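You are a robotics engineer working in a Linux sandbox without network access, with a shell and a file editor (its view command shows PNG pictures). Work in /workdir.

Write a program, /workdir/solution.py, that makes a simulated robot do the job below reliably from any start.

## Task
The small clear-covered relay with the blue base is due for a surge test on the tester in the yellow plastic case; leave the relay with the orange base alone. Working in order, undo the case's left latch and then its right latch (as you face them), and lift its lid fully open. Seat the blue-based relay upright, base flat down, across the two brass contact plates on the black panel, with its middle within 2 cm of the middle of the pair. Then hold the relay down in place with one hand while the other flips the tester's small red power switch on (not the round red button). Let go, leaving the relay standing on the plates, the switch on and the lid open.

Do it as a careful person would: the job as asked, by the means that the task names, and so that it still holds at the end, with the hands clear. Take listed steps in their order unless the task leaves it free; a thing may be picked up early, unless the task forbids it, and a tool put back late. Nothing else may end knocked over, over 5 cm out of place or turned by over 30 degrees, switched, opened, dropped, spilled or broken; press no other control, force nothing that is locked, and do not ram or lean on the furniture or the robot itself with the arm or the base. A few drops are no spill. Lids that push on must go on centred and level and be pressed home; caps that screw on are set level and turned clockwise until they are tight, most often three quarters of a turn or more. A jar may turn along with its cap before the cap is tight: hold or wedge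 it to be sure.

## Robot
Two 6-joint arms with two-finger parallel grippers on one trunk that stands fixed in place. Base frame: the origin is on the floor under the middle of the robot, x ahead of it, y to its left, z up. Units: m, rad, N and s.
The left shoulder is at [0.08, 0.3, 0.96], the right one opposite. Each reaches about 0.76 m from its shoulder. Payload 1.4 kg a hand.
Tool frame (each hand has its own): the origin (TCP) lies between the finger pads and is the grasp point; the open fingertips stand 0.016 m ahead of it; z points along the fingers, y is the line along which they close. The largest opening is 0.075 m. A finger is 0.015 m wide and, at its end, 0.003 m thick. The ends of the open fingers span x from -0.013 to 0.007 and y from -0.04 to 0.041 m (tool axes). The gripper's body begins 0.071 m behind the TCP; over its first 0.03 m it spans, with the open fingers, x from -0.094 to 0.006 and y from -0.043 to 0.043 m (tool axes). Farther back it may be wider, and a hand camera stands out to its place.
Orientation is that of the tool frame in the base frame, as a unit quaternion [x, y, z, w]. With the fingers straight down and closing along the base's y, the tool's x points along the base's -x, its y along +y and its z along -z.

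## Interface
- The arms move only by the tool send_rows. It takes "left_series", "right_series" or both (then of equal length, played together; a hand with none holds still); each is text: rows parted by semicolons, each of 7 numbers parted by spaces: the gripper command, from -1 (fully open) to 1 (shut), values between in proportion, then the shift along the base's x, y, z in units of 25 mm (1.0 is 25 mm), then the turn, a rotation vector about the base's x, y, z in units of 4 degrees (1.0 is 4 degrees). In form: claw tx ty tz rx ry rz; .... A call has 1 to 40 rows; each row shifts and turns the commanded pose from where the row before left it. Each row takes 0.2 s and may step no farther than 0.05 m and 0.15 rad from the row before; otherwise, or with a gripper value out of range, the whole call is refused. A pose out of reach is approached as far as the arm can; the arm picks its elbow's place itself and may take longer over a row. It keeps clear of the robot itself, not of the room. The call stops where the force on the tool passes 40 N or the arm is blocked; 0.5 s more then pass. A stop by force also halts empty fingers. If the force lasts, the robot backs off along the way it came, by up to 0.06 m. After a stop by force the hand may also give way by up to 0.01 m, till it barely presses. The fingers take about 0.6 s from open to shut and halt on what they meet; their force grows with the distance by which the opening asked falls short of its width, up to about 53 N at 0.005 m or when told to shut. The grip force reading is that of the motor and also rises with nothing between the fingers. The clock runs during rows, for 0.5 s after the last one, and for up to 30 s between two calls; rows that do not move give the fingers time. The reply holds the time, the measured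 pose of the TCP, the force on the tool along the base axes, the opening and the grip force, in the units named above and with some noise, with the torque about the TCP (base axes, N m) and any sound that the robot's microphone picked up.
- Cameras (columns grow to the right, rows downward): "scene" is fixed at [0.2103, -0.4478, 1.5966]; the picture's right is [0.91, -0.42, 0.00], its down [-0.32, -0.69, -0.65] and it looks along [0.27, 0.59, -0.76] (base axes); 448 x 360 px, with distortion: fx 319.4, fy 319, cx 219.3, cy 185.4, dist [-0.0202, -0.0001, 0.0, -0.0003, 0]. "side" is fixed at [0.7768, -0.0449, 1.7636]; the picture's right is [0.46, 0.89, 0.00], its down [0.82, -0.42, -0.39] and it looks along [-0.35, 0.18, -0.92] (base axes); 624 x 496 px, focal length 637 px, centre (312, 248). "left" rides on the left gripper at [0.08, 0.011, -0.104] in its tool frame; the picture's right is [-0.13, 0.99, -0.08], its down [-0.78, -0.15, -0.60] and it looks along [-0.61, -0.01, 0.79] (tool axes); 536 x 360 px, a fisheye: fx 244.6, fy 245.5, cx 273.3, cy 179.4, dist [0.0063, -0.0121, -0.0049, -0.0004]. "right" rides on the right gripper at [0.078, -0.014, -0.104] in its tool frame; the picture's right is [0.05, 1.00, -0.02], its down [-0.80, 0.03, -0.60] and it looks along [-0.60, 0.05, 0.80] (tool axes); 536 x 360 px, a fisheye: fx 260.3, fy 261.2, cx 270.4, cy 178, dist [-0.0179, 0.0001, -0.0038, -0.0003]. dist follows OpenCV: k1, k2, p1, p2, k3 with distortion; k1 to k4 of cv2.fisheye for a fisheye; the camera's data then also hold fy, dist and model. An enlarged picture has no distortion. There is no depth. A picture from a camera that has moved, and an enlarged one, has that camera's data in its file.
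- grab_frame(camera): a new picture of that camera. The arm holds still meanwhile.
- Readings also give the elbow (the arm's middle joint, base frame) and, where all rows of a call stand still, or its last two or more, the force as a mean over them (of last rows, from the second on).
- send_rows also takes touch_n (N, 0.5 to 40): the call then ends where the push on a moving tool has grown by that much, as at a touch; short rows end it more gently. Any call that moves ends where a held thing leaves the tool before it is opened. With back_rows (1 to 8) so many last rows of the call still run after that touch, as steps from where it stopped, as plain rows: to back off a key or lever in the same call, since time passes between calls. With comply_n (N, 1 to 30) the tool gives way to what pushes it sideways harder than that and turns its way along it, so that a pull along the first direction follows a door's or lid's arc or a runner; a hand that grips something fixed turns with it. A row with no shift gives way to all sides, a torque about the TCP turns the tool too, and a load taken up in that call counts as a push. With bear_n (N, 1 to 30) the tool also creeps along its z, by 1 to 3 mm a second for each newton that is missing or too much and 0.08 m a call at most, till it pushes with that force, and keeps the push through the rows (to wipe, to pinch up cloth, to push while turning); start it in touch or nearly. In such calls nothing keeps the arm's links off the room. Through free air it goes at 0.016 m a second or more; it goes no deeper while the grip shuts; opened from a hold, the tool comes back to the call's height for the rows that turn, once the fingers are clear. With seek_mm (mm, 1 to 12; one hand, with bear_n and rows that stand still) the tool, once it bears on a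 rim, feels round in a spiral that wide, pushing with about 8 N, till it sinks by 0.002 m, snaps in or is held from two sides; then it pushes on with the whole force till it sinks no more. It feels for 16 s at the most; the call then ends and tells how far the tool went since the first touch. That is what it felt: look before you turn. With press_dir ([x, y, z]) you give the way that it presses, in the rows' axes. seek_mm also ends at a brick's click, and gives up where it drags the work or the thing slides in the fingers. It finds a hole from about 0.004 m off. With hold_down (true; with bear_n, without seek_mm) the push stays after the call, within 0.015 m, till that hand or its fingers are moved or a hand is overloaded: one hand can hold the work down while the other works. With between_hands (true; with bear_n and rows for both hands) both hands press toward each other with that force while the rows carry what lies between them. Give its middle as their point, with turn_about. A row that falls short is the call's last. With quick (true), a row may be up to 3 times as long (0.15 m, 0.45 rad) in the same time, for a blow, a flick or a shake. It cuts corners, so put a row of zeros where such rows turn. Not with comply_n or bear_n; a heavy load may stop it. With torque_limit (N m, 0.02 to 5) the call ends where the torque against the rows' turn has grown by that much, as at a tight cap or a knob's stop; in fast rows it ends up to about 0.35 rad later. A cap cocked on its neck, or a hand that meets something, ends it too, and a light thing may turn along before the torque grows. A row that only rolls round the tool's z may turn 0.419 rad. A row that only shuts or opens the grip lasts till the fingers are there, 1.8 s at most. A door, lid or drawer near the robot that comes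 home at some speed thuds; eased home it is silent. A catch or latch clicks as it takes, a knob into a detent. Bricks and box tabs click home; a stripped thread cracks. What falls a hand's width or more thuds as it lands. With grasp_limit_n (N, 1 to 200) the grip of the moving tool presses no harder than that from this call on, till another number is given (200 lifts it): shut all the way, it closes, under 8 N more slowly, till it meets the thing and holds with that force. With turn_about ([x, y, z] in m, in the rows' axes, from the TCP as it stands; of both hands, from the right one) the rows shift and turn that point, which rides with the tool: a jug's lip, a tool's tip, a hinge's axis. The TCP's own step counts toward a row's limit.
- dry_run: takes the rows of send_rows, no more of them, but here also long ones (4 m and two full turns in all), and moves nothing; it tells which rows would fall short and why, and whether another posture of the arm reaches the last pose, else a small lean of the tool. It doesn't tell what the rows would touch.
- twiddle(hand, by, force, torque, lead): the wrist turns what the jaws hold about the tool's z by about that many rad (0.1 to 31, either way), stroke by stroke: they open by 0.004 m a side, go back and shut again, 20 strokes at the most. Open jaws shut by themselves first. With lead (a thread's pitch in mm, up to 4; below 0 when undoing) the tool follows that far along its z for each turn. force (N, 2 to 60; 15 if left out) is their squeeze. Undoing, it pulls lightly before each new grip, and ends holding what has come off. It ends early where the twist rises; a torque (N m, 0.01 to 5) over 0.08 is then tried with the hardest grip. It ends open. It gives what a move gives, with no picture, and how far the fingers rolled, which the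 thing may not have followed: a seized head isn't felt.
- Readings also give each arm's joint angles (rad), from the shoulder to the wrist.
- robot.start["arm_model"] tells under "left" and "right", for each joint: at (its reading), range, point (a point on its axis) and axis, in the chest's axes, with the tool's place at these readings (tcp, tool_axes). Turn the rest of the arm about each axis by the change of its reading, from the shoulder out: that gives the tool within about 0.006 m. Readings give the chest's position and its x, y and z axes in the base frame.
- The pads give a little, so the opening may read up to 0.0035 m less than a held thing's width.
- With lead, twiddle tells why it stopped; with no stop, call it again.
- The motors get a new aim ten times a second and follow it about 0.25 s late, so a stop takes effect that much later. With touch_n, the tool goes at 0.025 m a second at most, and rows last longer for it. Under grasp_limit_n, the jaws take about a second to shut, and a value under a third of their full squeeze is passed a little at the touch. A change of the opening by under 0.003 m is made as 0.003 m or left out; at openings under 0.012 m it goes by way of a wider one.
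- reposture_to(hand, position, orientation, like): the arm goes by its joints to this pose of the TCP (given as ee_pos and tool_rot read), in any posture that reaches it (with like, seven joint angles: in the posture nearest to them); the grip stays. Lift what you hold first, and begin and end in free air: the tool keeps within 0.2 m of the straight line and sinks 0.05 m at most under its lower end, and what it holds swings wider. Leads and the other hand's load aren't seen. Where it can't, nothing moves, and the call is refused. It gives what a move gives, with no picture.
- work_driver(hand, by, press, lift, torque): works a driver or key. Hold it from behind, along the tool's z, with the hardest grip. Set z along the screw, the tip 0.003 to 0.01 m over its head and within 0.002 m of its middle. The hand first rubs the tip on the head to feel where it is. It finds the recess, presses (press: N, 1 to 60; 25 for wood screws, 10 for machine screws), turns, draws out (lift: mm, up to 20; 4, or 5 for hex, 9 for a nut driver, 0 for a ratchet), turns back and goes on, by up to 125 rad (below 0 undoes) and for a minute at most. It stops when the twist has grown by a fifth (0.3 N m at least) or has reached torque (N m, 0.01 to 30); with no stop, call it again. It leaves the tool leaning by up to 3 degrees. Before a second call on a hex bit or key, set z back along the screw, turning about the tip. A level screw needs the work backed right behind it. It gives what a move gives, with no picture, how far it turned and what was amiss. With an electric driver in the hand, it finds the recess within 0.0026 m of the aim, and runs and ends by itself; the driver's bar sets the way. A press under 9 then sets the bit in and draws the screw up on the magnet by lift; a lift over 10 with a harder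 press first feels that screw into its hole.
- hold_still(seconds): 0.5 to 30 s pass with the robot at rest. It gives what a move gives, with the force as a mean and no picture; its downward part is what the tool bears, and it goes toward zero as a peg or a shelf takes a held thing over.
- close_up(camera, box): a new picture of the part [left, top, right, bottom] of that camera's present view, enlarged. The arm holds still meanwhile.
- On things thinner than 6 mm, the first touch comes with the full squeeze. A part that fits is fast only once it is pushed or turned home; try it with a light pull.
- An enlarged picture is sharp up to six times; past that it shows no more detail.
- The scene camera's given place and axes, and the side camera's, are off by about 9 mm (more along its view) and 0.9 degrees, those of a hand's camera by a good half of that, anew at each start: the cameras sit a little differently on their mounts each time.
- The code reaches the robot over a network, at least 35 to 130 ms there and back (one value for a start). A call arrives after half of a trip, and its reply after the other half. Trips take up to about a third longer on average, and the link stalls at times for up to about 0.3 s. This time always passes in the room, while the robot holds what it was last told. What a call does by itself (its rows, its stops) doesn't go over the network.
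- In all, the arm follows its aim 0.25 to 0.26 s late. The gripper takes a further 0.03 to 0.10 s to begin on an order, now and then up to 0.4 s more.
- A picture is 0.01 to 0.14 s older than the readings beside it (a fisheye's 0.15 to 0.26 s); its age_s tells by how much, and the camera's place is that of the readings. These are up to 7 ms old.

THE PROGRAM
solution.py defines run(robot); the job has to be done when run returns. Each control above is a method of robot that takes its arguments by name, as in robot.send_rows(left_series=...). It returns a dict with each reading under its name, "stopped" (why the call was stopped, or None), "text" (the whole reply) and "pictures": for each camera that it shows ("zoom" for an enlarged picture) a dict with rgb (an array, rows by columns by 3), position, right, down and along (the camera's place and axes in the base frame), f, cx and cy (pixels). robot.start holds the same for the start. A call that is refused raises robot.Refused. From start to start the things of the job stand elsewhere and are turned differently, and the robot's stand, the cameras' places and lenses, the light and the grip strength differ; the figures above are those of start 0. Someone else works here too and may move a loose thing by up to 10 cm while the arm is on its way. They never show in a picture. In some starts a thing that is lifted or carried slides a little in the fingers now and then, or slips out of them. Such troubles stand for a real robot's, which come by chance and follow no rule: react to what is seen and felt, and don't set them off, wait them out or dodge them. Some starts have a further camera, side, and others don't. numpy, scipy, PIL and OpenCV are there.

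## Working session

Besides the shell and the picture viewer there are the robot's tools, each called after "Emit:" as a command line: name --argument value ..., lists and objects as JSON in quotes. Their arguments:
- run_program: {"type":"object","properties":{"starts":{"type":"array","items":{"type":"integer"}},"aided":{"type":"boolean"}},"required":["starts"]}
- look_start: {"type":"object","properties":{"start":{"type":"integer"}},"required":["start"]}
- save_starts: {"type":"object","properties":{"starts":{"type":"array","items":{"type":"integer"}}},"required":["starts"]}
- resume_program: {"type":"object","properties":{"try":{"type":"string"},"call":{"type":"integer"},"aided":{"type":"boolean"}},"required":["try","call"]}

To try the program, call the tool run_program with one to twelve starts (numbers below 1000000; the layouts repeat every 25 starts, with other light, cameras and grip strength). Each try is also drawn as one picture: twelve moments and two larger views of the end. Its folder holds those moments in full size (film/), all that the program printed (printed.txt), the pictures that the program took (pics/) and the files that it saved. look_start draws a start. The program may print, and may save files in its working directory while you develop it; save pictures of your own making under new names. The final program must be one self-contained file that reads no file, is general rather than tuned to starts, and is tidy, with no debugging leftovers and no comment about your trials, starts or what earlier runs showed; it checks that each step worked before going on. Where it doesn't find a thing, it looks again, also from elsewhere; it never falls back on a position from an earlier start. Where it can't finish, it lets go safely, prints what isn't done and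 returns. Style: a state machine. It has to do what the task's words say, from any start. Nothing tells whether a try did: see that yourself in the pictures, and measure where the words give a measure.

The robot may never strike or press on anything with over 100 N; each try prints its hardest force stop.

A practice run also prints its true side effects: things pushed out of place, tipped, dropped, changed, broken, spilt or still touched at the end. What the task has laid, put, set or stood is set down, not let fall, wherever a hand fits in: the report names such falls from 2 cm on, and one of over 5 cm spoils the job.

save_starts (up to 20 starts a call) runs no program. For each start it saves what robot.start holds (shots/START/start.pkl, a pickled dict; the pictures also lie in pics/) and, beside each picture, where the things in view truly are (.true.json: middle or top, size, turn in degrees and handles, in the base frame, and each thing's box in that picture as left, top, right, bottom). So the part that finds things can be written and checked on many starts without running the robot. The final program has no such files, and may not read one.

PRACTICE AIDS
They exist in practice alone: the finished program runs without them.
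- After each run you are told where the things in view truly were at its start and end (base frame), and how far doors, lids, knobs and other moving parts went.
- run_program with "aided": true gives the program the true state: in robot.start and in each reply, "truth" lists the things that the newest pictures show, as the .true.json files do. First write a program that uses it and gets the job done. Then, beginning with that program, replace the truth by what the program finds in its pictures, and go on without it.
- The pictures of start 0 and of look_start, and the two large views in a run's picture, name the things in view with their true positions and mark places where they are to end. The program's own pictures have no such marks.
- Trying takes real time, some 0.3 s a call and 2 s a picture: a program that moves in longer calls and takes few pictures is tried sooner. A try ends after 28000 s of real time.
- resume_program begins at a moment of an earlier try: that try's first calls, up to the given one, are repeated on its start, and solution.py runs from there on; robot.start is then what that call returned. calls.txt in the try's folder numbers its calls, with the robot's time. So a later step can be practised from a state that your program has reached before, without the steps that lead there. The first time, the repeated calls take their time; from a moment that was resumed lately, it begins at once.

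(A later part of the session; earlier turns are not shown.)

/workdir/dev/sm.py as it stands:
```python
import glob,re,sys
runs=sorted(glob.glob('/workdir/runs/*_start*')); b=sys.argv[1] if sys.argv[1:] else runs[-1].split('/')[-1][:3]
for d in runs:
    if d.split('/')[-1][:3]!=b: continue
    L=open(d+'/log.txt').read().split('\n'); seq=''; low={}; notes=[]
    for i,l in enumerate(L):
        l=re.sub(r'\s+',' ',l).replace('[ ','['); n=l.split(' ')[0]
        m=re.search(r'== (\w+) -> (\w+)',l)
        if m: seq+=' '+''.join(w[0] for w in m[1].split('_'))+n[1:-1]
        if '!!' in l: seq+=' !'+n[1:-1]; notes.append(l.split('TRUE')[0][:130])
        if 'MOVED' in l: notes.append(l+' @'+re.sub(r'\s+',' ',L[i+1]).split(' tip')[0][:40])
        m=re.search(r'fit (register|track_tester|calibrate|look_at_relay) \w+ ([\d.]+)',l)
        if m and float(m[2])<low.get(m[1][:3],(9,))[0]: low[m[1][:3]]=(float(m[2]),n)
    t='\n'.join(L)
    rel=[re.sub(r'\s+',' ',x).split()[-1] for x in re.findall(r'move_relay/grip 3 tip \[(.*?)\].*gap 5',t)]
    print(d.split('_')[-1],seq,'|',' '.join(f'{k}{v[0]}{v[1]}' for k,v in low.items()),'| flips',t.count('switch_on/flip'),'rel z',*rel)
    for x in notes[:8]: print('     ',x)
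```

Emit:
run_program --starts '[1,4,6,7,11,19,21,18]' --aided true

```text
start 1: the program ran to its end; ended at 273 s after 123 calls; force stops 0; side effects: surge was pushed out of place; surge hangs over the edge; picture: runs/025_start1/film.png
truly, at the start (base frame, m): surge counter tester left latch middle [0.507, 0.029, 0.86], turned to 0.0 degrees (shut 0.0, open 168.0); surge counter tester right latch middle [0.627, -0.129, 0.86], turned to 0.0 degrees (shut 0.0, open 168.0); surge counter tester lid middle [0.665, 0.024, 0.885], turned to -0.0 degrees (shut 0.0, open 105.0); 24 volt relay middle [0.397, -0.035, 0.782], turned -33.0 degrees; 110 volt relay middle [0.572, -0.248, 0.782], turned -136.0 degrees; deep black case left latch middle [0.603, -0.412, 0.975], turned to 0.0 degrees (shut 0.0, open 168.0); deep black case left handle middle [0.715, -0.252, 0.858], turned to -0.0 degrees (shut 0.0, open 90.0); flat black case right latch middle [0.244, 0.621, 0.878], turned to 0.0 degrees (shut 0.0, open 168.0); surge counter tester middle [0.648, 0.011, 0.803], turned -53.0 degrees
truly, at the end (base frame, m): surge counter tester left latch middle [0.466, 0.157, 0.784], turned to 168.0 degrees (shut 0.0, open 168.0); surge counter tester right latch middle [0.524, -0.032, 0.859], turned to 4.3 degrees (shut 0.0, open 168.0); surge counter tester lid middle [0.617, 0.098, 0.885], turned to -0.0 degrees (shut 0.0, open 105.0); 24 volt relay middle [0.397, -0.035, 0.782], turned -33.0 degrees; 110 volt relay middle [0.572, -0.248, 0.782], turned -136.0 degrees; surge counter tester middle [0.596, 0.092, 0.803], turned -74.0 degrees; deep black case left handle middle [0.715, -0.252, 0.858], turned to -0.0 degrees (shut 0.0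, open 90.0); deep black case left latch middle [0.603, -0.412, 0.975], turned to 0.0 degrees (shut 0.0, open 168.0)
truly, parts that move: surge counter tester left latch turns from 0 (shut) to 168 (open) degrees: 0 at the start, 0 to 168 on the way, 168 at the end; surge counter tester right latch turns from 0 (shut) to 168 (open) degrees: 0 at the start, 0 to 10.8 on the way, 4.3 at the end; surge counter tester lid turns from 0 (shut) to 105 (open) degrees: -0 at the start, -0 to 0.3 on the way, -0 at the end; deep black case left latch turns from 0 (shut) to 168 (open) degrees: 0 at the start, 0 to 0 on the way, 0 at the end; deep black case left handle turns from 0 (shut) to 90 (open) degrees: -0 at the start, -0 to -0 on the way, -0 at the end; flat black case right latch turns from 0 (shut) to 168 (open) degrees: 0 at the start, 0 to 0 on the way, 0 at the end; deep black case lid turns from 0 (shut) to 100 (open) degrees: -0 at the start, -0 to -0 on the way, -0 at the end
Setback in opening the lid: the left arm was stopped: stopped in row 16 (left hand): the held thing left the tool; the commanded pose is now the measured one.
Setback in opening the lid: the left arm was stopped: stopped in row 28 (left hand): the held thing left the tool; the commanded pose is now the measured one.
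Setback in opening the lid: the left arm was stopped: stopped in row 25 (left hand): the held thing left the tool; the commanded pose is now the measured one.
Setback in opening the lid: the tester isn't in sight.
aborted
calls 124 cpu 83

start 4: the program ran to its end; ended at 368 s after 199 calls; force stops 0; side effects: none; picture: runs/025_start4/film.png
truly, at the start (base frame, m): surge counter tester left latch middle [0.512, -0.263, 0.863], turned to 0.0 degrees (shut 0.0, open 168.0); surge counter tester right latch middle [0.438, -0.447, 0.863], turned to 0.0 degrees (shut 0.0, open 168.0); surge counter tester lid middle [0.589, -0.401, 0.889], turned to -0.0 degrees (shut 0.0, open 105.0); 24 volt relay middle [0.229, -0.399, 0.786], turned 172.0 degrees; flat black case right latch middle [0.595, 0.336, 0.881], turned to 0.0 degrees (shut 0.0, open 168.0); surge counter tester middle [0.569, -0.393, 0.807], turned -112.0 degrees; 110 volt relay middle [0.323, -0.566, 0.786], turned -180.0 degrees; flat black case handle middle [0.625, 0.518, 0.798], turned to -0.0 degrees (shut 0.0, open 90.0); deep black case left handle middle [0.424, -0.668, 0.861], turned to -0.0 degrees (shut 0.0, open 90.0); flat black case lid middle [0.799, 0.491, 0.914], turned to -0.0 degrees (shut 0.0, open 100.0); deep black case left latch middle [0.233, -0.707, 0.978], turned to 0.0 degrees (shut 0.0, open 168.0)
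truly, at the end (base frame, m): surge counter tester left latch middle [0.52, -0.268, 0.787], turned to 168.0 degrees (shut 0.0, open 168.0); surge counter tester right latch middle [0.491, -0.463, 0.787], turned to 168.0 degrees (shut 0.0, open 168.0); surge counter tester lid middle [0.804, -0.409, 0.958], turned to 105.0 degrees (shut 0.0, open 105.0); 24 volt relay middle [0.622, -0.456, 0.87], turned -149.0 degrees; counter tester contact pad top [0.622, -0.458, 0.841], turned -98.0 degrees; surge counter tester power switch middle [0.616, -0.281, 0.852], turned to 18.0 degrees (shut -18.0, open 18.0); surge counter tester fire button middle [0.594, -0.338, 0.844], slid to -0.0 (shut 0.0, open 0.004); 110 volt relay middle [0.323, -0.566, 0.786], turned -180.0 degrees; deep black case left latch middle [0.233, -0.707, 0.978], turned to 0.0 degrees (shut 0.0, open 168.0); flat black case right latch middle [0.595, 0.336, 0.881], turned to 0.0 degrees (shut 0.0, open 168.0); deep black case left handle middle [0.424, -0.668, 0.861], turned to -0.0 degrees (shut 0.0, open 90.0); surge counter tester middle [0.611, -0.381, 0.807], turned -98.0 degrees
truly, parts that move: surge counter tester left latch turns from 0 (shut) to 168 (open) degrees: 0 at the start, 0 to 168 on the way, 168 at the end; surge counter tester right latch turns from 0 (shut) to 168 (open) degrees: 0 at the start, 0 to 168 on the way, 168 at the end; surge counter tester lid turns from 0 (shut) to 105 (open) degrees: -0 at the start, -0 to 105 on the way, 105 at the end; flat black case right latch turns from 0 (shut) to 168 (open) degrees: 0 at the start, 0 to 0 on the way, 0 at the end; flat black case handle turns from 0 (shut) to 90 (open) degrees: -0 at the start, -0 to -0 on the way,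 -0 at the end; deep black case left handle turns from 0 (shut) to 90 (open) degrees: -0 at the start, -0 to -0 on the way, -0 at the end; flat black case lid turns from 0 (shut) to 100 (open) degrees: -0 at the start, -0 to -0 on the way, -0 at the end; deep black case left latch turns from 0 (shut) to 168 (open) degrees: 0 at the start, 0 to 0 on the way, 0 at the end
Setback in undoing the right latch: the right hand doesn't see the tester where it was.
Setback in seating the relay on the plates: the fingers missed the relay.
calls 200 cpu 78

start 6: the program ran to its end; ended at 355 s after 190 calls; force stops 0; side effects: none; picture: runs/025_start6/film.png
truly, at the start (base frame, m): surge counter tester left latch middle [0.343, 0.481, 0.864], turned to 0.0 degrees (shut 0.0, open 168.0); surge counter tester right latch middle [0.541, 0.495, 0.864], turned to 0.0 degrees (shut 0.0, open 168.0); surge counter tester lid middle [0.434, 0.611, 0.89], turned to -0.0 degrees (shut 0.0, open 105.0); 24 volt relay middle [0.498, 0.283, 0.787], turned 41.0 degrees; surge counter tester middle [0.435, 0.589, 0.808], turned 4.0 degrees
truly, at the end (base frame, m): surge counter tester left latch middle [0.34, 0.466, 0.79], turned to 159.3 degrees (shut 0.0, open 168.0); surge counter tester right latch middle [0.537, 0.483, 0.789], turned to 161.1 degrees (shut 0.0, open 168.0); surge counter tester lid middle [0.414, 0.78, 0.96], turned to 105.0 degrees (shut 0.0, open 105.0); 24 volt relay middle [0.503, 0.611, 0.871], turned 93.0 degrees; counter tester contact pad top [0.502, 0.614, 0.842], turned 5.0 degrees; surge counter tester power switch middle [0.33, 0.568, 0.853], turned to 18.0 degrees (shut -18.0, open 18.0); surge counter tester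 fire button middle [0.391, 0.56, 0.845], slid to -0.0 (shut 0.0, open 0.004); surge counter tester middle [0.429, 0.586, 0.808], turned 5.0 degrees
truly, parts that move: surge counter tester left latch turns from 0 (shut) to 168 (open) degrees: 0 at the start, 0 to 168 on the way, 159.3 at the end; surge counter tester right latch turns from 0 (shut) to 168 (open) degrees: 0 at the start, 0 to 168 on the way, 161.1 at the end; surge counter tester lid turns from 0 (shut) to 105 (open) degrees: -0 at the start, -0 to 105 on the way, 105 at the end; deep black case left handle turns from 0 (shut) to 90 (open) degrees: -0 at the start, -0 to -0 on the way, -0 at the end; deep black case left latch turns from 0 (shut) to 168 (open) degrees: 0 at the start, 0 to 0 on the way, 0 at the end; deep black case lid turns from 0 (shut) to 100 (open) degrees: -0 at the start, -0 to -0 on the way, -0 at the end; surge counter tester power switch turns from -18 (shut) to 18 (open) degrees: -18 at the start, -18 to 18 on the way, 18 at the end; surge counter tester fire button slides from 0 (shut) to 4 (open) mm: -0 at the start, -0 to -0 on the way, -0 at the end
Setback in switching on while the relay is held down: the fingertips missed the relay's top.
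calls 191 cpu 78

start 7: the program ran to its end; ended at 293 s after 150 calls; force stops 0; side effects: surge was pushed out of place; picture: runs/025_start7/film.png
truly, at the start (base frame, m): surge counter tester left latch middle [0.504, -0.315, 0.863], turned to 0.0 degrees (shut 0.0, open 168.0); surge counter tester right latch middle [0.429, -0.498, 0.863], turned to 0.0 degrees (shut 0.0, open 168.0); surge counter tester lid middle [0.58, -0.453, 0.888], turned to -0.0 degrees (shut 0.0, open 105.0); 24 volt relay middle [0.299, -0.57, 0.785], turned -56.0 degrees; 110 volt relay middle [0.345, -0.628, 0.785], turned -176.0 degrees; deep black case left latch middle [0.263, -0.774, 0.978], turned to 0.0 degrees (shut 0.0, open 168.0); flat black case right latch middle [0.643, 0.424, 0.881], turned to 0.0 degrees (shut 0.0, open 168.0); deep black case left handle middle [0.451, -0.723, 0.861], turned to -0.0 degrees (shut 0.0, open 90.0); flat black case handle middle [0.662, 0.608, 0.797], turned to -0.0 degrees (shut 0.0, open 90.0); surge counter tester middle [0.56, -0.445, 0.806], turned -113.0 degrees
truly, at the end (base frame, m): surge counter tester left latch middle [0.401, -0.238, 0.787], turned to 168.0 degrees (shut 0.0, open 168.0); surge counter tester right latch middle [0.32, -0.419, 0.787], turned to 168.0 degrees (shut 0.0, open 168.0); surge counter tester lid middle [0.636, -0.452, 0.958], turned to 105.0 degrees (shut 0.0, open 105.0); 24 volt relay middle [0.45, -0.451, 0.869], turned -94.0 degrees; counter tester contact pad top [0.447, -0.45, 0.84], turned -114.0 degrees; surge counter tester power switch middle [0.484, -0.274, 0.852], turned to -18.0 degrees (shut -18.0, open 18.0); surge counter tester fire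 button middle [0.454, -0.327, 0.844], slid to -0.0 (shut 0.0, open 0.004); surge counter tester middle [0.458, -0.372, 0.806], turned -114.0 degrees; 110 volt relay middle [0.345, -0.628, 0.785], turned -176.0 degrees; deep black case left latch middle [0.263, -0.774, 0.978], turned to 0.0 degrees (shut 0.0, open 168.0); deep black case left handle middle [0.451, -0.723, 0.861], turned to -0.0 degrees (shut 0.0, open 90.0)
truly, parts that move: surge counter tester left latch turns from 0 (shut) to 168 (open) degrees: 0 at the start, 0 to 168 on the way, 168 at the end; surge counter tester right latch turns from 0 (shut) to 168 (open) degrees: 0 at the start, 0 to 168 on the way, 168 at the end; surge counter tester lid turns from 0 (shut) to 105 (open) degrees: -0 at the start, -0 to 105 on the way, 105 at the end; deep black case left latch turns from 0 (shut) to 168 (open) degrees: 0 at the start, 0 to 0 on the way, 0 at the end; flat black case right latch turns from 0 (shut) to 168 (open) degrees: 0 at the start, 0 to 0 on the way, 0 at the end; deep black case left handle turns from 0 (shut) to 90 (open) degrees: -0 at the start, -0 to -0 on the way, -0 at the end; flat black case handle turns from 0 (shut) to 90 (open) degrees: -0 at the start, -0 to -0 on the way, -0 at the end; deep black case lid turns from 0 (shut) to 100 (open) degrees: -0 at the start, -0 to -0 on the way, -0 at the end
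Setback in switching on while the relay is held down: the left hand doesn't see the tester where it was.
Setback in switching on while the relay is held down: the left arm has no free way.
Setback in switching on while the relay is held down: the left arm has no free way.
Setback in switching on while the relay is held down: the left arm has no free way.
aborted
calls 151 cpu 83

start 11: the program ran to its end; ended at 356 s after 202 calls; force stops 0; side effects: none; picture: runs/025_start11/film.png
truly, at the start (base frame, m): surge counter tester left latch middle [0.462, -0.277, 0.865], turned to 0.0 degrees (shut 0.0, open 168.0); surge counter tester right latch middle [0.428, -0.473, 0.865], turned to 0.0 degrees (shut 0.0, open 168.0); surge counter tester lid middle [0.567, -0.396, 0.891], turned to -0.0 degrees (shut 0.0, open 105.0); 24 volt relay middle [0.328, -0.508, 0.788], turned -19.0 degrees; 110 volt relay middle [0.328, -0.596, 0.788], turned -174.0 degrees; flat black case right latch middle [0.587, 0.417, 0.883], turned to 0.0 degrees (shut 0.0, open 168.0); deep black case left latch middle [0.253, -0.745, 0.98], turned to 0.0 degrees (shut 0.0, open 168.0); deep black case left handle middle [0.439, -0.686, 0.863], turned to -0.0 degrees (shut 0.0, open 90.0); flat black case handle middle [0.598, 0.601, 0.8], turned to -0.0 degrees (shut 0.0, open 90.0); surge counter tester middle [0.545, -0.392, 0.809], turned -100.0 degrees
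truly, at the end (base frame, m): surge counter tester left latch middle [0.482, -0.288, 0.79], turned to 168.0 degrees (shut 0.0, open 168.0); surge counter tester right latch middle [0.477, -0.486, 0.79], turned to 168.0 degrees (shut 0.0, open 168.0); surge counter tester lid middle [0.781, -0.394, 0.961], turned to 105.0 degrees (shut 0.0, open 105.0); 24 volt relay middle [0.614, -0.452, 0.872], turned 61.0 degrees; counter tester contact pad top [0.606, -0.465, 0.843], turned -91.0 degrees; surge counter tester power switch middle [0.579, -0.289, 0.855], turned to 18.0 degrees (shut -18.0, open 18.0); surge counter tester fire button middle [0.564, -0.349, 0.847], slid to -0.0 (shut 0.0, open 0.004); 110 volt relay middle [0.328, -0.596, 0.788], turned -174.0 degrees; deep black case left latch middle [0.253, -0.745, 0.98], turned to 0.0 degrees (shut 0.0, open 168.0); surge counter tester middle [0.586, -0.389, 0.809], turned -91.0 degrees; deep black case left handle middle [0.439, -0.686, 0.863], turned to -0.0 degrees (shut 0.0, open 90.0)
truly, parts that move: surge counter tester left latch turns from 0 (shut) to 168 (open) degrees: 0 at the start, 0 to 168 on the way, 168 at the end; surge counter tester right latch turns from 0 (shut) to 168 (open) degrees: 0 at the start, 0 to 168 on the way, 168 at the end; surge counter tester lid turns from 0 (shut) to 105 (open) degrees: -0 at the start, -0 to 105 on the way, 105 at the end; flat black case right latch turns from 0 (shut) to 168 (open) degrees: 0 at the start, 0 to 0 on the way, 0 at the end; deep black case left latch turns from 0 (shut) to 168 (open) degrees: 0 at the start, 0 to 0 on the way, 0 at the end; deep black case left handle turns from 0 (shut) to 90 (open) degrees: -0 at the start, -0 to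 -0 on the way, -0 at the end; flat black case handle turns from 0 (shut) to 90 (open) degrees: -0 at the start, -0 to -0 on the way, -0 at the end; deep black case lid turns from 0 (shut) to 100 (open) degrees: -0 at the start, -0 to -0 on the way, -0 at the end
Setback in undoing the right latch: the right hand doesn't see the tester where it was.
calls 203 cpu 73

start 19: the program ran to its end; ended at 378 s after 191 calls; force stops 0; side effects: none; picture: runs/025_start19/film.png
truly, at the start (base frame, m): surge counter tester left latch middle [0.526, 0.135, 0.847], turned to 0.0 degrees (shut 0.0, open 168.0); surge counter tester right latch middle [0.626, -0.036, 0.847], turned to 0.0 degrees (shut 0.0, open 168.0); surge counter tester lid middle [0.682, 0.111, 0.873], turned to -0.0 degrees (shut 0.0, open 105.0); 24 volt relay middle [0.455, -0.142, 0.77], turned 7.0 degrees; 110 volt relay middle [0.613, -0.195, 0.77], turned -135.0 degrees; deep black case left latch middle [0.649, -0.358, 0.962], turned to 0.0 degrees (shut 0.0, open 168.0); surge counter tester middle [0.664, 0.1, 0.791], turned -60.0 degrees; deep black case left handle middle [0.756, -0.195, 0.845], turned to -0.0 degrees (shut 0.0, open 90.0); flat black case right latch middle [0.161, 0.631, 0.865], turned to 0.0 degrees (shut 0.0, open 168.0)
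truly, at the end (base frame, m): surge counter tester left latch middle [0.522, 0.138, 0.771], turned to 168.0 degrees (shut 0.0, open 168.0); surge counter tester right latch middle [0.618, -0.036, 0.771], turned to 168.0 degrees (shut 0.0, open 168.0); surge counter tester lid middle [0.833, 0.197, 0.943], turned to 105.0 degrees (shut 0.0, open 105.0); 24 volt relay middle [0.722, 0.048, 0.854], turned 70.0 degrees; counter tester contact pad top [0.719, 0.048, 0.825], turned -61.0 degrees; surge counter tester power switch middle [0.606, 0.186, 0.836], turned to 18.0 degrees (shut -18.0, open 18.0); deep black case left latch middle [0.649, -0.358, 0.962], turned to 0.0 degrees (shut 0.0, open 168.0); surge counter tester fire button middle [0.623, 0.127, 0.828], slid to -0.0 (shut 0.0, open 0.004)
truly, parts that move: surge counter tester left latch turns from 0 (shut) to 168 (open) degrees: 0 at the start, 0 to 168 on the way, 168 at the end; surge counter tester right latch turns from 0 (shut) to 168 (open) degrees: 0 at the start, 0 to 168 on the way, 168 at the end; surge counter tester lid turns from 0 (shut) to 105 (open) degrees: -0 at the start, -0 to 105 on the way, 105 at the end; deep black case left latch turns from 0 (shut) to 168 (open) degrees: 0 at the start, 0 to 0 on the way, 0 at the end; deep black case left handle turns from 0 (shut) to 90 (open) degrees: -0 at the start, -0 to -0 on the way, -0 at the end; flat black case right latch turns from 0 (shut) to 168 (open) degrees: 0 at the start, 0 to 0 on the way, 0 at the end; surge counter tester power switch turns from -18 (shut) to 18 (open) degrees: -18 at the start, -18 to 18 on the way, 18 at the end; surge counter tester fire button slides from 0 (shut) to 4 (open) mm: -0 at the start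, -0 to -0 on the way, -0 at the end
Setback in undoing the left latch: the hasp doesn't hang open.
Setback in undoing the left latch: the hasp doesn't hang open.
calls 192 cpu 72

start 21: the program ran to its end; ended at 392 s after 209 calls; force stops 0; side effects: none; picture: runs/025_start21/film.png
truly, at the start (base frame, m): surge counter tester left latch middle [0.462, -0.365, 0.854], turned to 0.0 degrees (shut 0.0, open 168.0); surge counter tester right latch middle [0.403, -0.554, 0.854], turned to 0.0 degrees (shut 0.0, open 168.0); surge counter tester lid middle [0.55, -0.496, 0.88], turned to -0.0 degrees (shut 0.0, open 105.0); 24 volt relay middle [0.306, -0.549, 0.777], turned 8.0 degrees; 110 volt relay middle [0.282, -0.61, 0.777], turned 175.0 degrees; deep black case left latch middle [0.179, -0.742, 0.969], turned to 0.0 degrees (shut 0.0, open 168.0); flat black case right latch middle [0.671, 0.261, 0.872], turned to 0.0 degrees (shut 0.0, open 168.0); deep black case left handle middle [0.373, -0.72, 0.852], turned to -0.0 degrees (shut 0.0, open 90.0); flat black case handle middle [0.717, 0.44, 0.789], turned to -0.0 degrees (shut 0.0, open 90.0); surge counter tester middle [0.529, -0.49, 0.798], turned -107.0 degrees; deep black case middle [0.287, -0.945, 0.855], turned -111.0 degrees; deep black case lid middle [0.287, -0.945, 1.016], turned to -0.0 degrees (shut 0.0, open 100.0)
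truly, at the end (base frame, m): surge counter tester left latch middle [0.459, -0.369, 0.778], turned to 168.0 degrees (shut 0.0, open 168.0); surge counter tester right latch middle [0.39, -0.554, 0.778], turned to 168.0 degrees (shut 0.0, open 168.0); surge counter tester lid middle [0.707, -0.566, 0.949], turned to 105.0 degrees (shut 0.0, open 105.0); 24 volt relay middle [0.522, -0.577, 0.861], turned 89.0 degrees; counter tester contact pad top [0.519, -0.577, 0.832], turned -110.0 degrees; surge counter tester power switch middle [0.551, -0.402, 0.843], turned to 18.0 degrees (shut -18.0, open 18.0); surge counter tester fire button middle [0.517, -0.453, 0.835], slid to -0.0 (shut 0.0, open 0.004); 110 volt relay middle [0.282, -0.61, 0.777], turned 175.0 degrees; deep black case left latch middle [0.179, -0.742, 0.969], turned to 0.0 degrees (shut 0.0, open 168.0); surge counter tester middle [0.525, -0.499, 0.798], turned -110.0 degrees; deep black case left handle middle [0.373, -0.72, 0.852], turned to -0.0 degrees (shut 0.0, open 90.0)
truly, parts that move: surge counter tester left latch turns from 0 (shut) to 168 (open) degrees: 0 at the start, 0 to 168 on the way, 168 at the end; surge counter tester right latch turns from 0 (shut) to 168 (open) degrees: 0 at the start, 0 to 168 on the way, 168 at the end; surge counter tester lid turns from 0 (shut) to 105 (open) degrees: -0 at the start, -0 to 105 on the way, 105 at the end; deep black case left latch turns from 0 (shut) to 168 (open) degrees: 0 at the start, 0 to 0 on the way, 0 at the end; flat black case right latch turns from 0 (shut) to 168 (open) degrees: 0 at the start, 0 to 0 on the way, 0 at the end; deep black case left handle turns from 0 (shut) to 90 (open) degrees: -0 at the start, -0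 to -0 on the way, -0 at the end; flat black case handle turns from 0 (shut) to 90 (open) degrees: -0 at the start, -0 to -0 on the way, -0 at the end; deep black case lid turns from 0 (shut) to 100 (open) degrees: -0 at the start, -0 to -0 on the way, -0 at the end
calls 210 cpu 102

start 18: the program ran to its end; ended at 370 s after 196 calls; force stops 0; side effects: none; picture: runs/025_start18/film.png
truly, at the start (base frame, m): surge counter tester left latch middle [0.518, 0.105, 0.862], turned to 0.0 degrees (shut 0.0, open 168.0); surge counter tester right latch middle [0.637, -0.053, 0.862], turned to 0.0 degrees (shut 0.0, open 168.0); surge counter tester lid middle [0.676, 0.1, 0.888], turned to -0.0 degrees (shut 0.0, open 105.0); 24 volt relay middle [0.536, -0.108, 0.785], turned -90.0 degrees; 110 volt relay middle [0.612, -0.205, 0.785], turned -136.0 degrees; deep black case left latch middle [0.645, -0.369, 0.977], turned to 0.0 degrees (shut 0.0, open 168.0); surge counter tester middle [0.659, 0.087, 0.806], turned -53.0 degrees; deep black case left handle middle [0.755, -0.208, 0.86], turned to -0.0 degrees (shut 0.0, open 90.0)
truly, at the end (base frame, m): surge counter tester left latch middle [0.516, 0.113, 0.786], turned to 168.0 degrees (shut 0.0, open 168.0); surge counter tester right latch middle [0.623, -0.054, 0.786], turned to 168.0 degrees (shut 0.0, open 168.0); surge counter tester lid middle [0.824, 0.191, 0.958], turned to 105.0 degrees (shut 0.0, open 105.0); 24 volt relay middle [0.723, 0.043, 0.869], turned -45.0 degrees; counter tester contact pad top [0.718, 0.035, 0.84], turned -57.0 degrees; surge counter tester power switch middle [0.598, 0.166, 0.851], turned to 18.0 degrees (shut -18.0, open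 18.0); surge counter tester fire button middle [0.619, 0.108, 0.843], slid to -0.0 (shut 0.0, open 0.004); deep black case left latch middle [0.645, -0.369, 0.977], turned to 0.0 degrees (shut 0.0, open 168.0); 110 volt relay middle [0.612, -0.205, 0.785], turned -136.0 degrees
truly, parts that move: surge counter tester left latch turns from 0 (shut) to 168 (open) degrees: 0 at the start, 0 to 168 on the way, 168 at the end; surge counter tester right latch turns from 0 (shut) to 168 (open) degrees: 0 at the start, 0 to 168 on the way, 168 at the end; surge counter tester lid turns from 0 (shut) to 105 (open) degrees: -0 at the start, -0 to 105 on the way, 105 at the end; deep black case left latch turns from 0 (shut) to 168 (open) degrees: 0 at the start, 0 to 0 on the way, 0 at the end; deep black case left handle turns from 0 (shut) to 90 (open) degrees: -0 at the start, -0 to -0 on the way, -0 at the end; deep black case lid turns from 0 (shut) to 100 (open) degrees: -0 at the start, -0 to -0 on the way, -0 at the end; surge counter tester power switch turns from -18 (shut) to 18 (open) degrees: -18 at the start, -18 to 18 on the way, 18 at the end; surge counter tester fire button slides from 0 (shut) to 4 (open) mm: -0 at the start, -0 to -0 on the way, -0 at the end
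Setback in opening the lid: the fingers missed the lid's keeper.
calls 197 cpu 86
```

```bash
cd /workdir/dev && python3 sm.py
```

```text
start1  S17 LL30 RL45 !55 !67 !79 OL84 BN103 OL117 !124 | cal0.47[9] reg0.76[45] tra0.14[124] | flips 0 rel z
      [55] !! SETBACK the left arm was stopped: stopped in row 16 (left hand): the held thing left the tool; the commanded pose is now t
      [67] !! SETBACK the left arm was stopped: stopped in row 28 (left hand): the held thing left the tool; the commanded pose is now t
      [79] !! SETBACK the left arm was stopped: stopped in row 25 (left hand): the held thing left the tool; the commanded pose is now t
      [124] !! SETBACK the tester isn't in sight 
start11  S16 LL28 !41 RL59 OL73 SR98 SO100 BN117 SO176 PB196 PB198 C203 | cal0.56[9] reg0.66[41] tra0.7[46] loo0.53[98] | flips 13 rel z 116.6
      [41] !! SETBACK the right hand doesn't see the tester where it was 
      [110] MOVED relay [71.2 8.7 112. ] tilt 0 @[110] r bring_near/slide_tester 3
      [113] MOVED relay [66.9 10.2 112. ] tilt 0 @[113] r bring_near/slide_tester 4
      [189] MOVED relay [62.9 8.8 112. ] tilt 0 @[189] r put_back/slide_tester 4
start18  S17 LL29 RL44 OL59 !69 OL77 SR79 BN95 SR97 BN111 SR135 SO171 PB190 PB192 C197 | cal0.46[13] reg0.64[168] tra0.77[61] loo0.57[115] | flips 6 rel z 116.6
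      [69] !! SETBACK the fingers missed the lid's keeper 
      [119] MOVED relay [171. -136.2 29. ] tilt 0 @[119] r move_relay/grip 3
start19  S17 !29 !47 LL63 RL79 OL93 SR95 BN110 SR134 SO168 PB185 PB187 C192 | cal0.36[13] reg0.68[165] tra0.82[18] loo0.55[134] | flips 4 rel z 115.9
      [29] !! SETBACK the hasp doesn't hang open 
      [47] !! SETBACK the hasp doesn't hang open 
start21  S16 LL28 RL41 OL56 SR82 SO84 BN106 SO114 SR143 SO180 PB203 PB205 C210 | cal0.48[12] reg0.73[32] tra0.77[108] loo0.61[114] | flips 5 rel z 111.6 111.3
      [95] MOVED relay [70.5 9.6 113. ] tilt 0 @[95] r bring_near/slide_tester 3
      [98] MOVED relay [65.6 12.5 113. ] tilt 0 @[98] r bring_near/slide_tester 3
      [100] MOVED relay [60.5 14.1 113. ] tilt 0 @[100] r bring_near/slide_tester 3
      [103] MOVED relay [56.8 16.1 113. ] tilt 0 @[103] r bring_near/slide_tester 2
start4  S17 LL30 !43 RL59 OL61 BN80 OL94 !107 SR137 SO173 PB193 PB195 C200 | cal0.5[9] reg0.64[43] tra0.58[48] loo0.6[137] | flips 5 rel z 114.1
      [43] !! SETBACK the right hand doesn't see the tester where it was 
      [99] MOVED relay [83.1 -214.9 29. ] tilt 0 @[99] r move_relay/reach 4
      [102] MOVED relay [82.9 -219. 30. ] tilt 5 @[102] r move_relay/settle 1
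      [107] MOVED relay [94.7 -216.6 33. ] tilt 21 @[107] r move_relay/grip 3
      [107] !! SETBACK the fingers missed the relay 
      [109] MOVED relay [75.5 -217.5 29. ] tilt 0 @[109] r let_go/relax 4
      [189] MOVED relay [72.4 0.5 113. ] tilt 0 @[189] r put_back/slide_tester 4
start6  S16 LL29 RL42 OL56 SR83 SO85 BN105 !121 SO158 PB184 PB186 C191 | cal0.5[13] reg0.65[155] tra0.84[107] loo0.45[113] | flips 0 rel z 116.3
      [121] !! SETBACK the fingertips missed the relay's top 
      [144] MOVED relay [83. 5. 113.] tilt 0 @[144] l switch_on/hold_down 8
      [174] MOVED relay [79.5 1.8 113. ] tilt 0 @[174] l put_back/slide_tester 3
      [179] MOVED relay [76.1 -0.5 113. ] tilt 0 @[179] l put_back/slide_tester 4
start7  S16 LL28 RL41 OL54 SR79 SO81 BN101 !105 SO116 SR143 !145 !148 !151 | cal0.47[9] reg0.49[105] tra0.88[81] loo0.64[79] | flips 0 rel z 111.6 112.
      [93] MOVED relay [70.1 8.4 112. ] tilt 0 @[93] r bring_near/slide_tester 3
      [96] MOVED relay [64.9 11.7 112. ] tilt 0 @[96] r bring_near/slide_tester 3
      [98] MOVED relay [60.7 14.2 112. ] tilt 0 @[98] r bring_near/slide_tester 3
      [105] !! SETBACK the left hand doesn't see the tester where it was 
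      [145] !! SETBACK the left arm has no free way 
      [148] !! SETBACK the left arm has no free way 
      [151] !! SETBACK the left arm has no free way 
```

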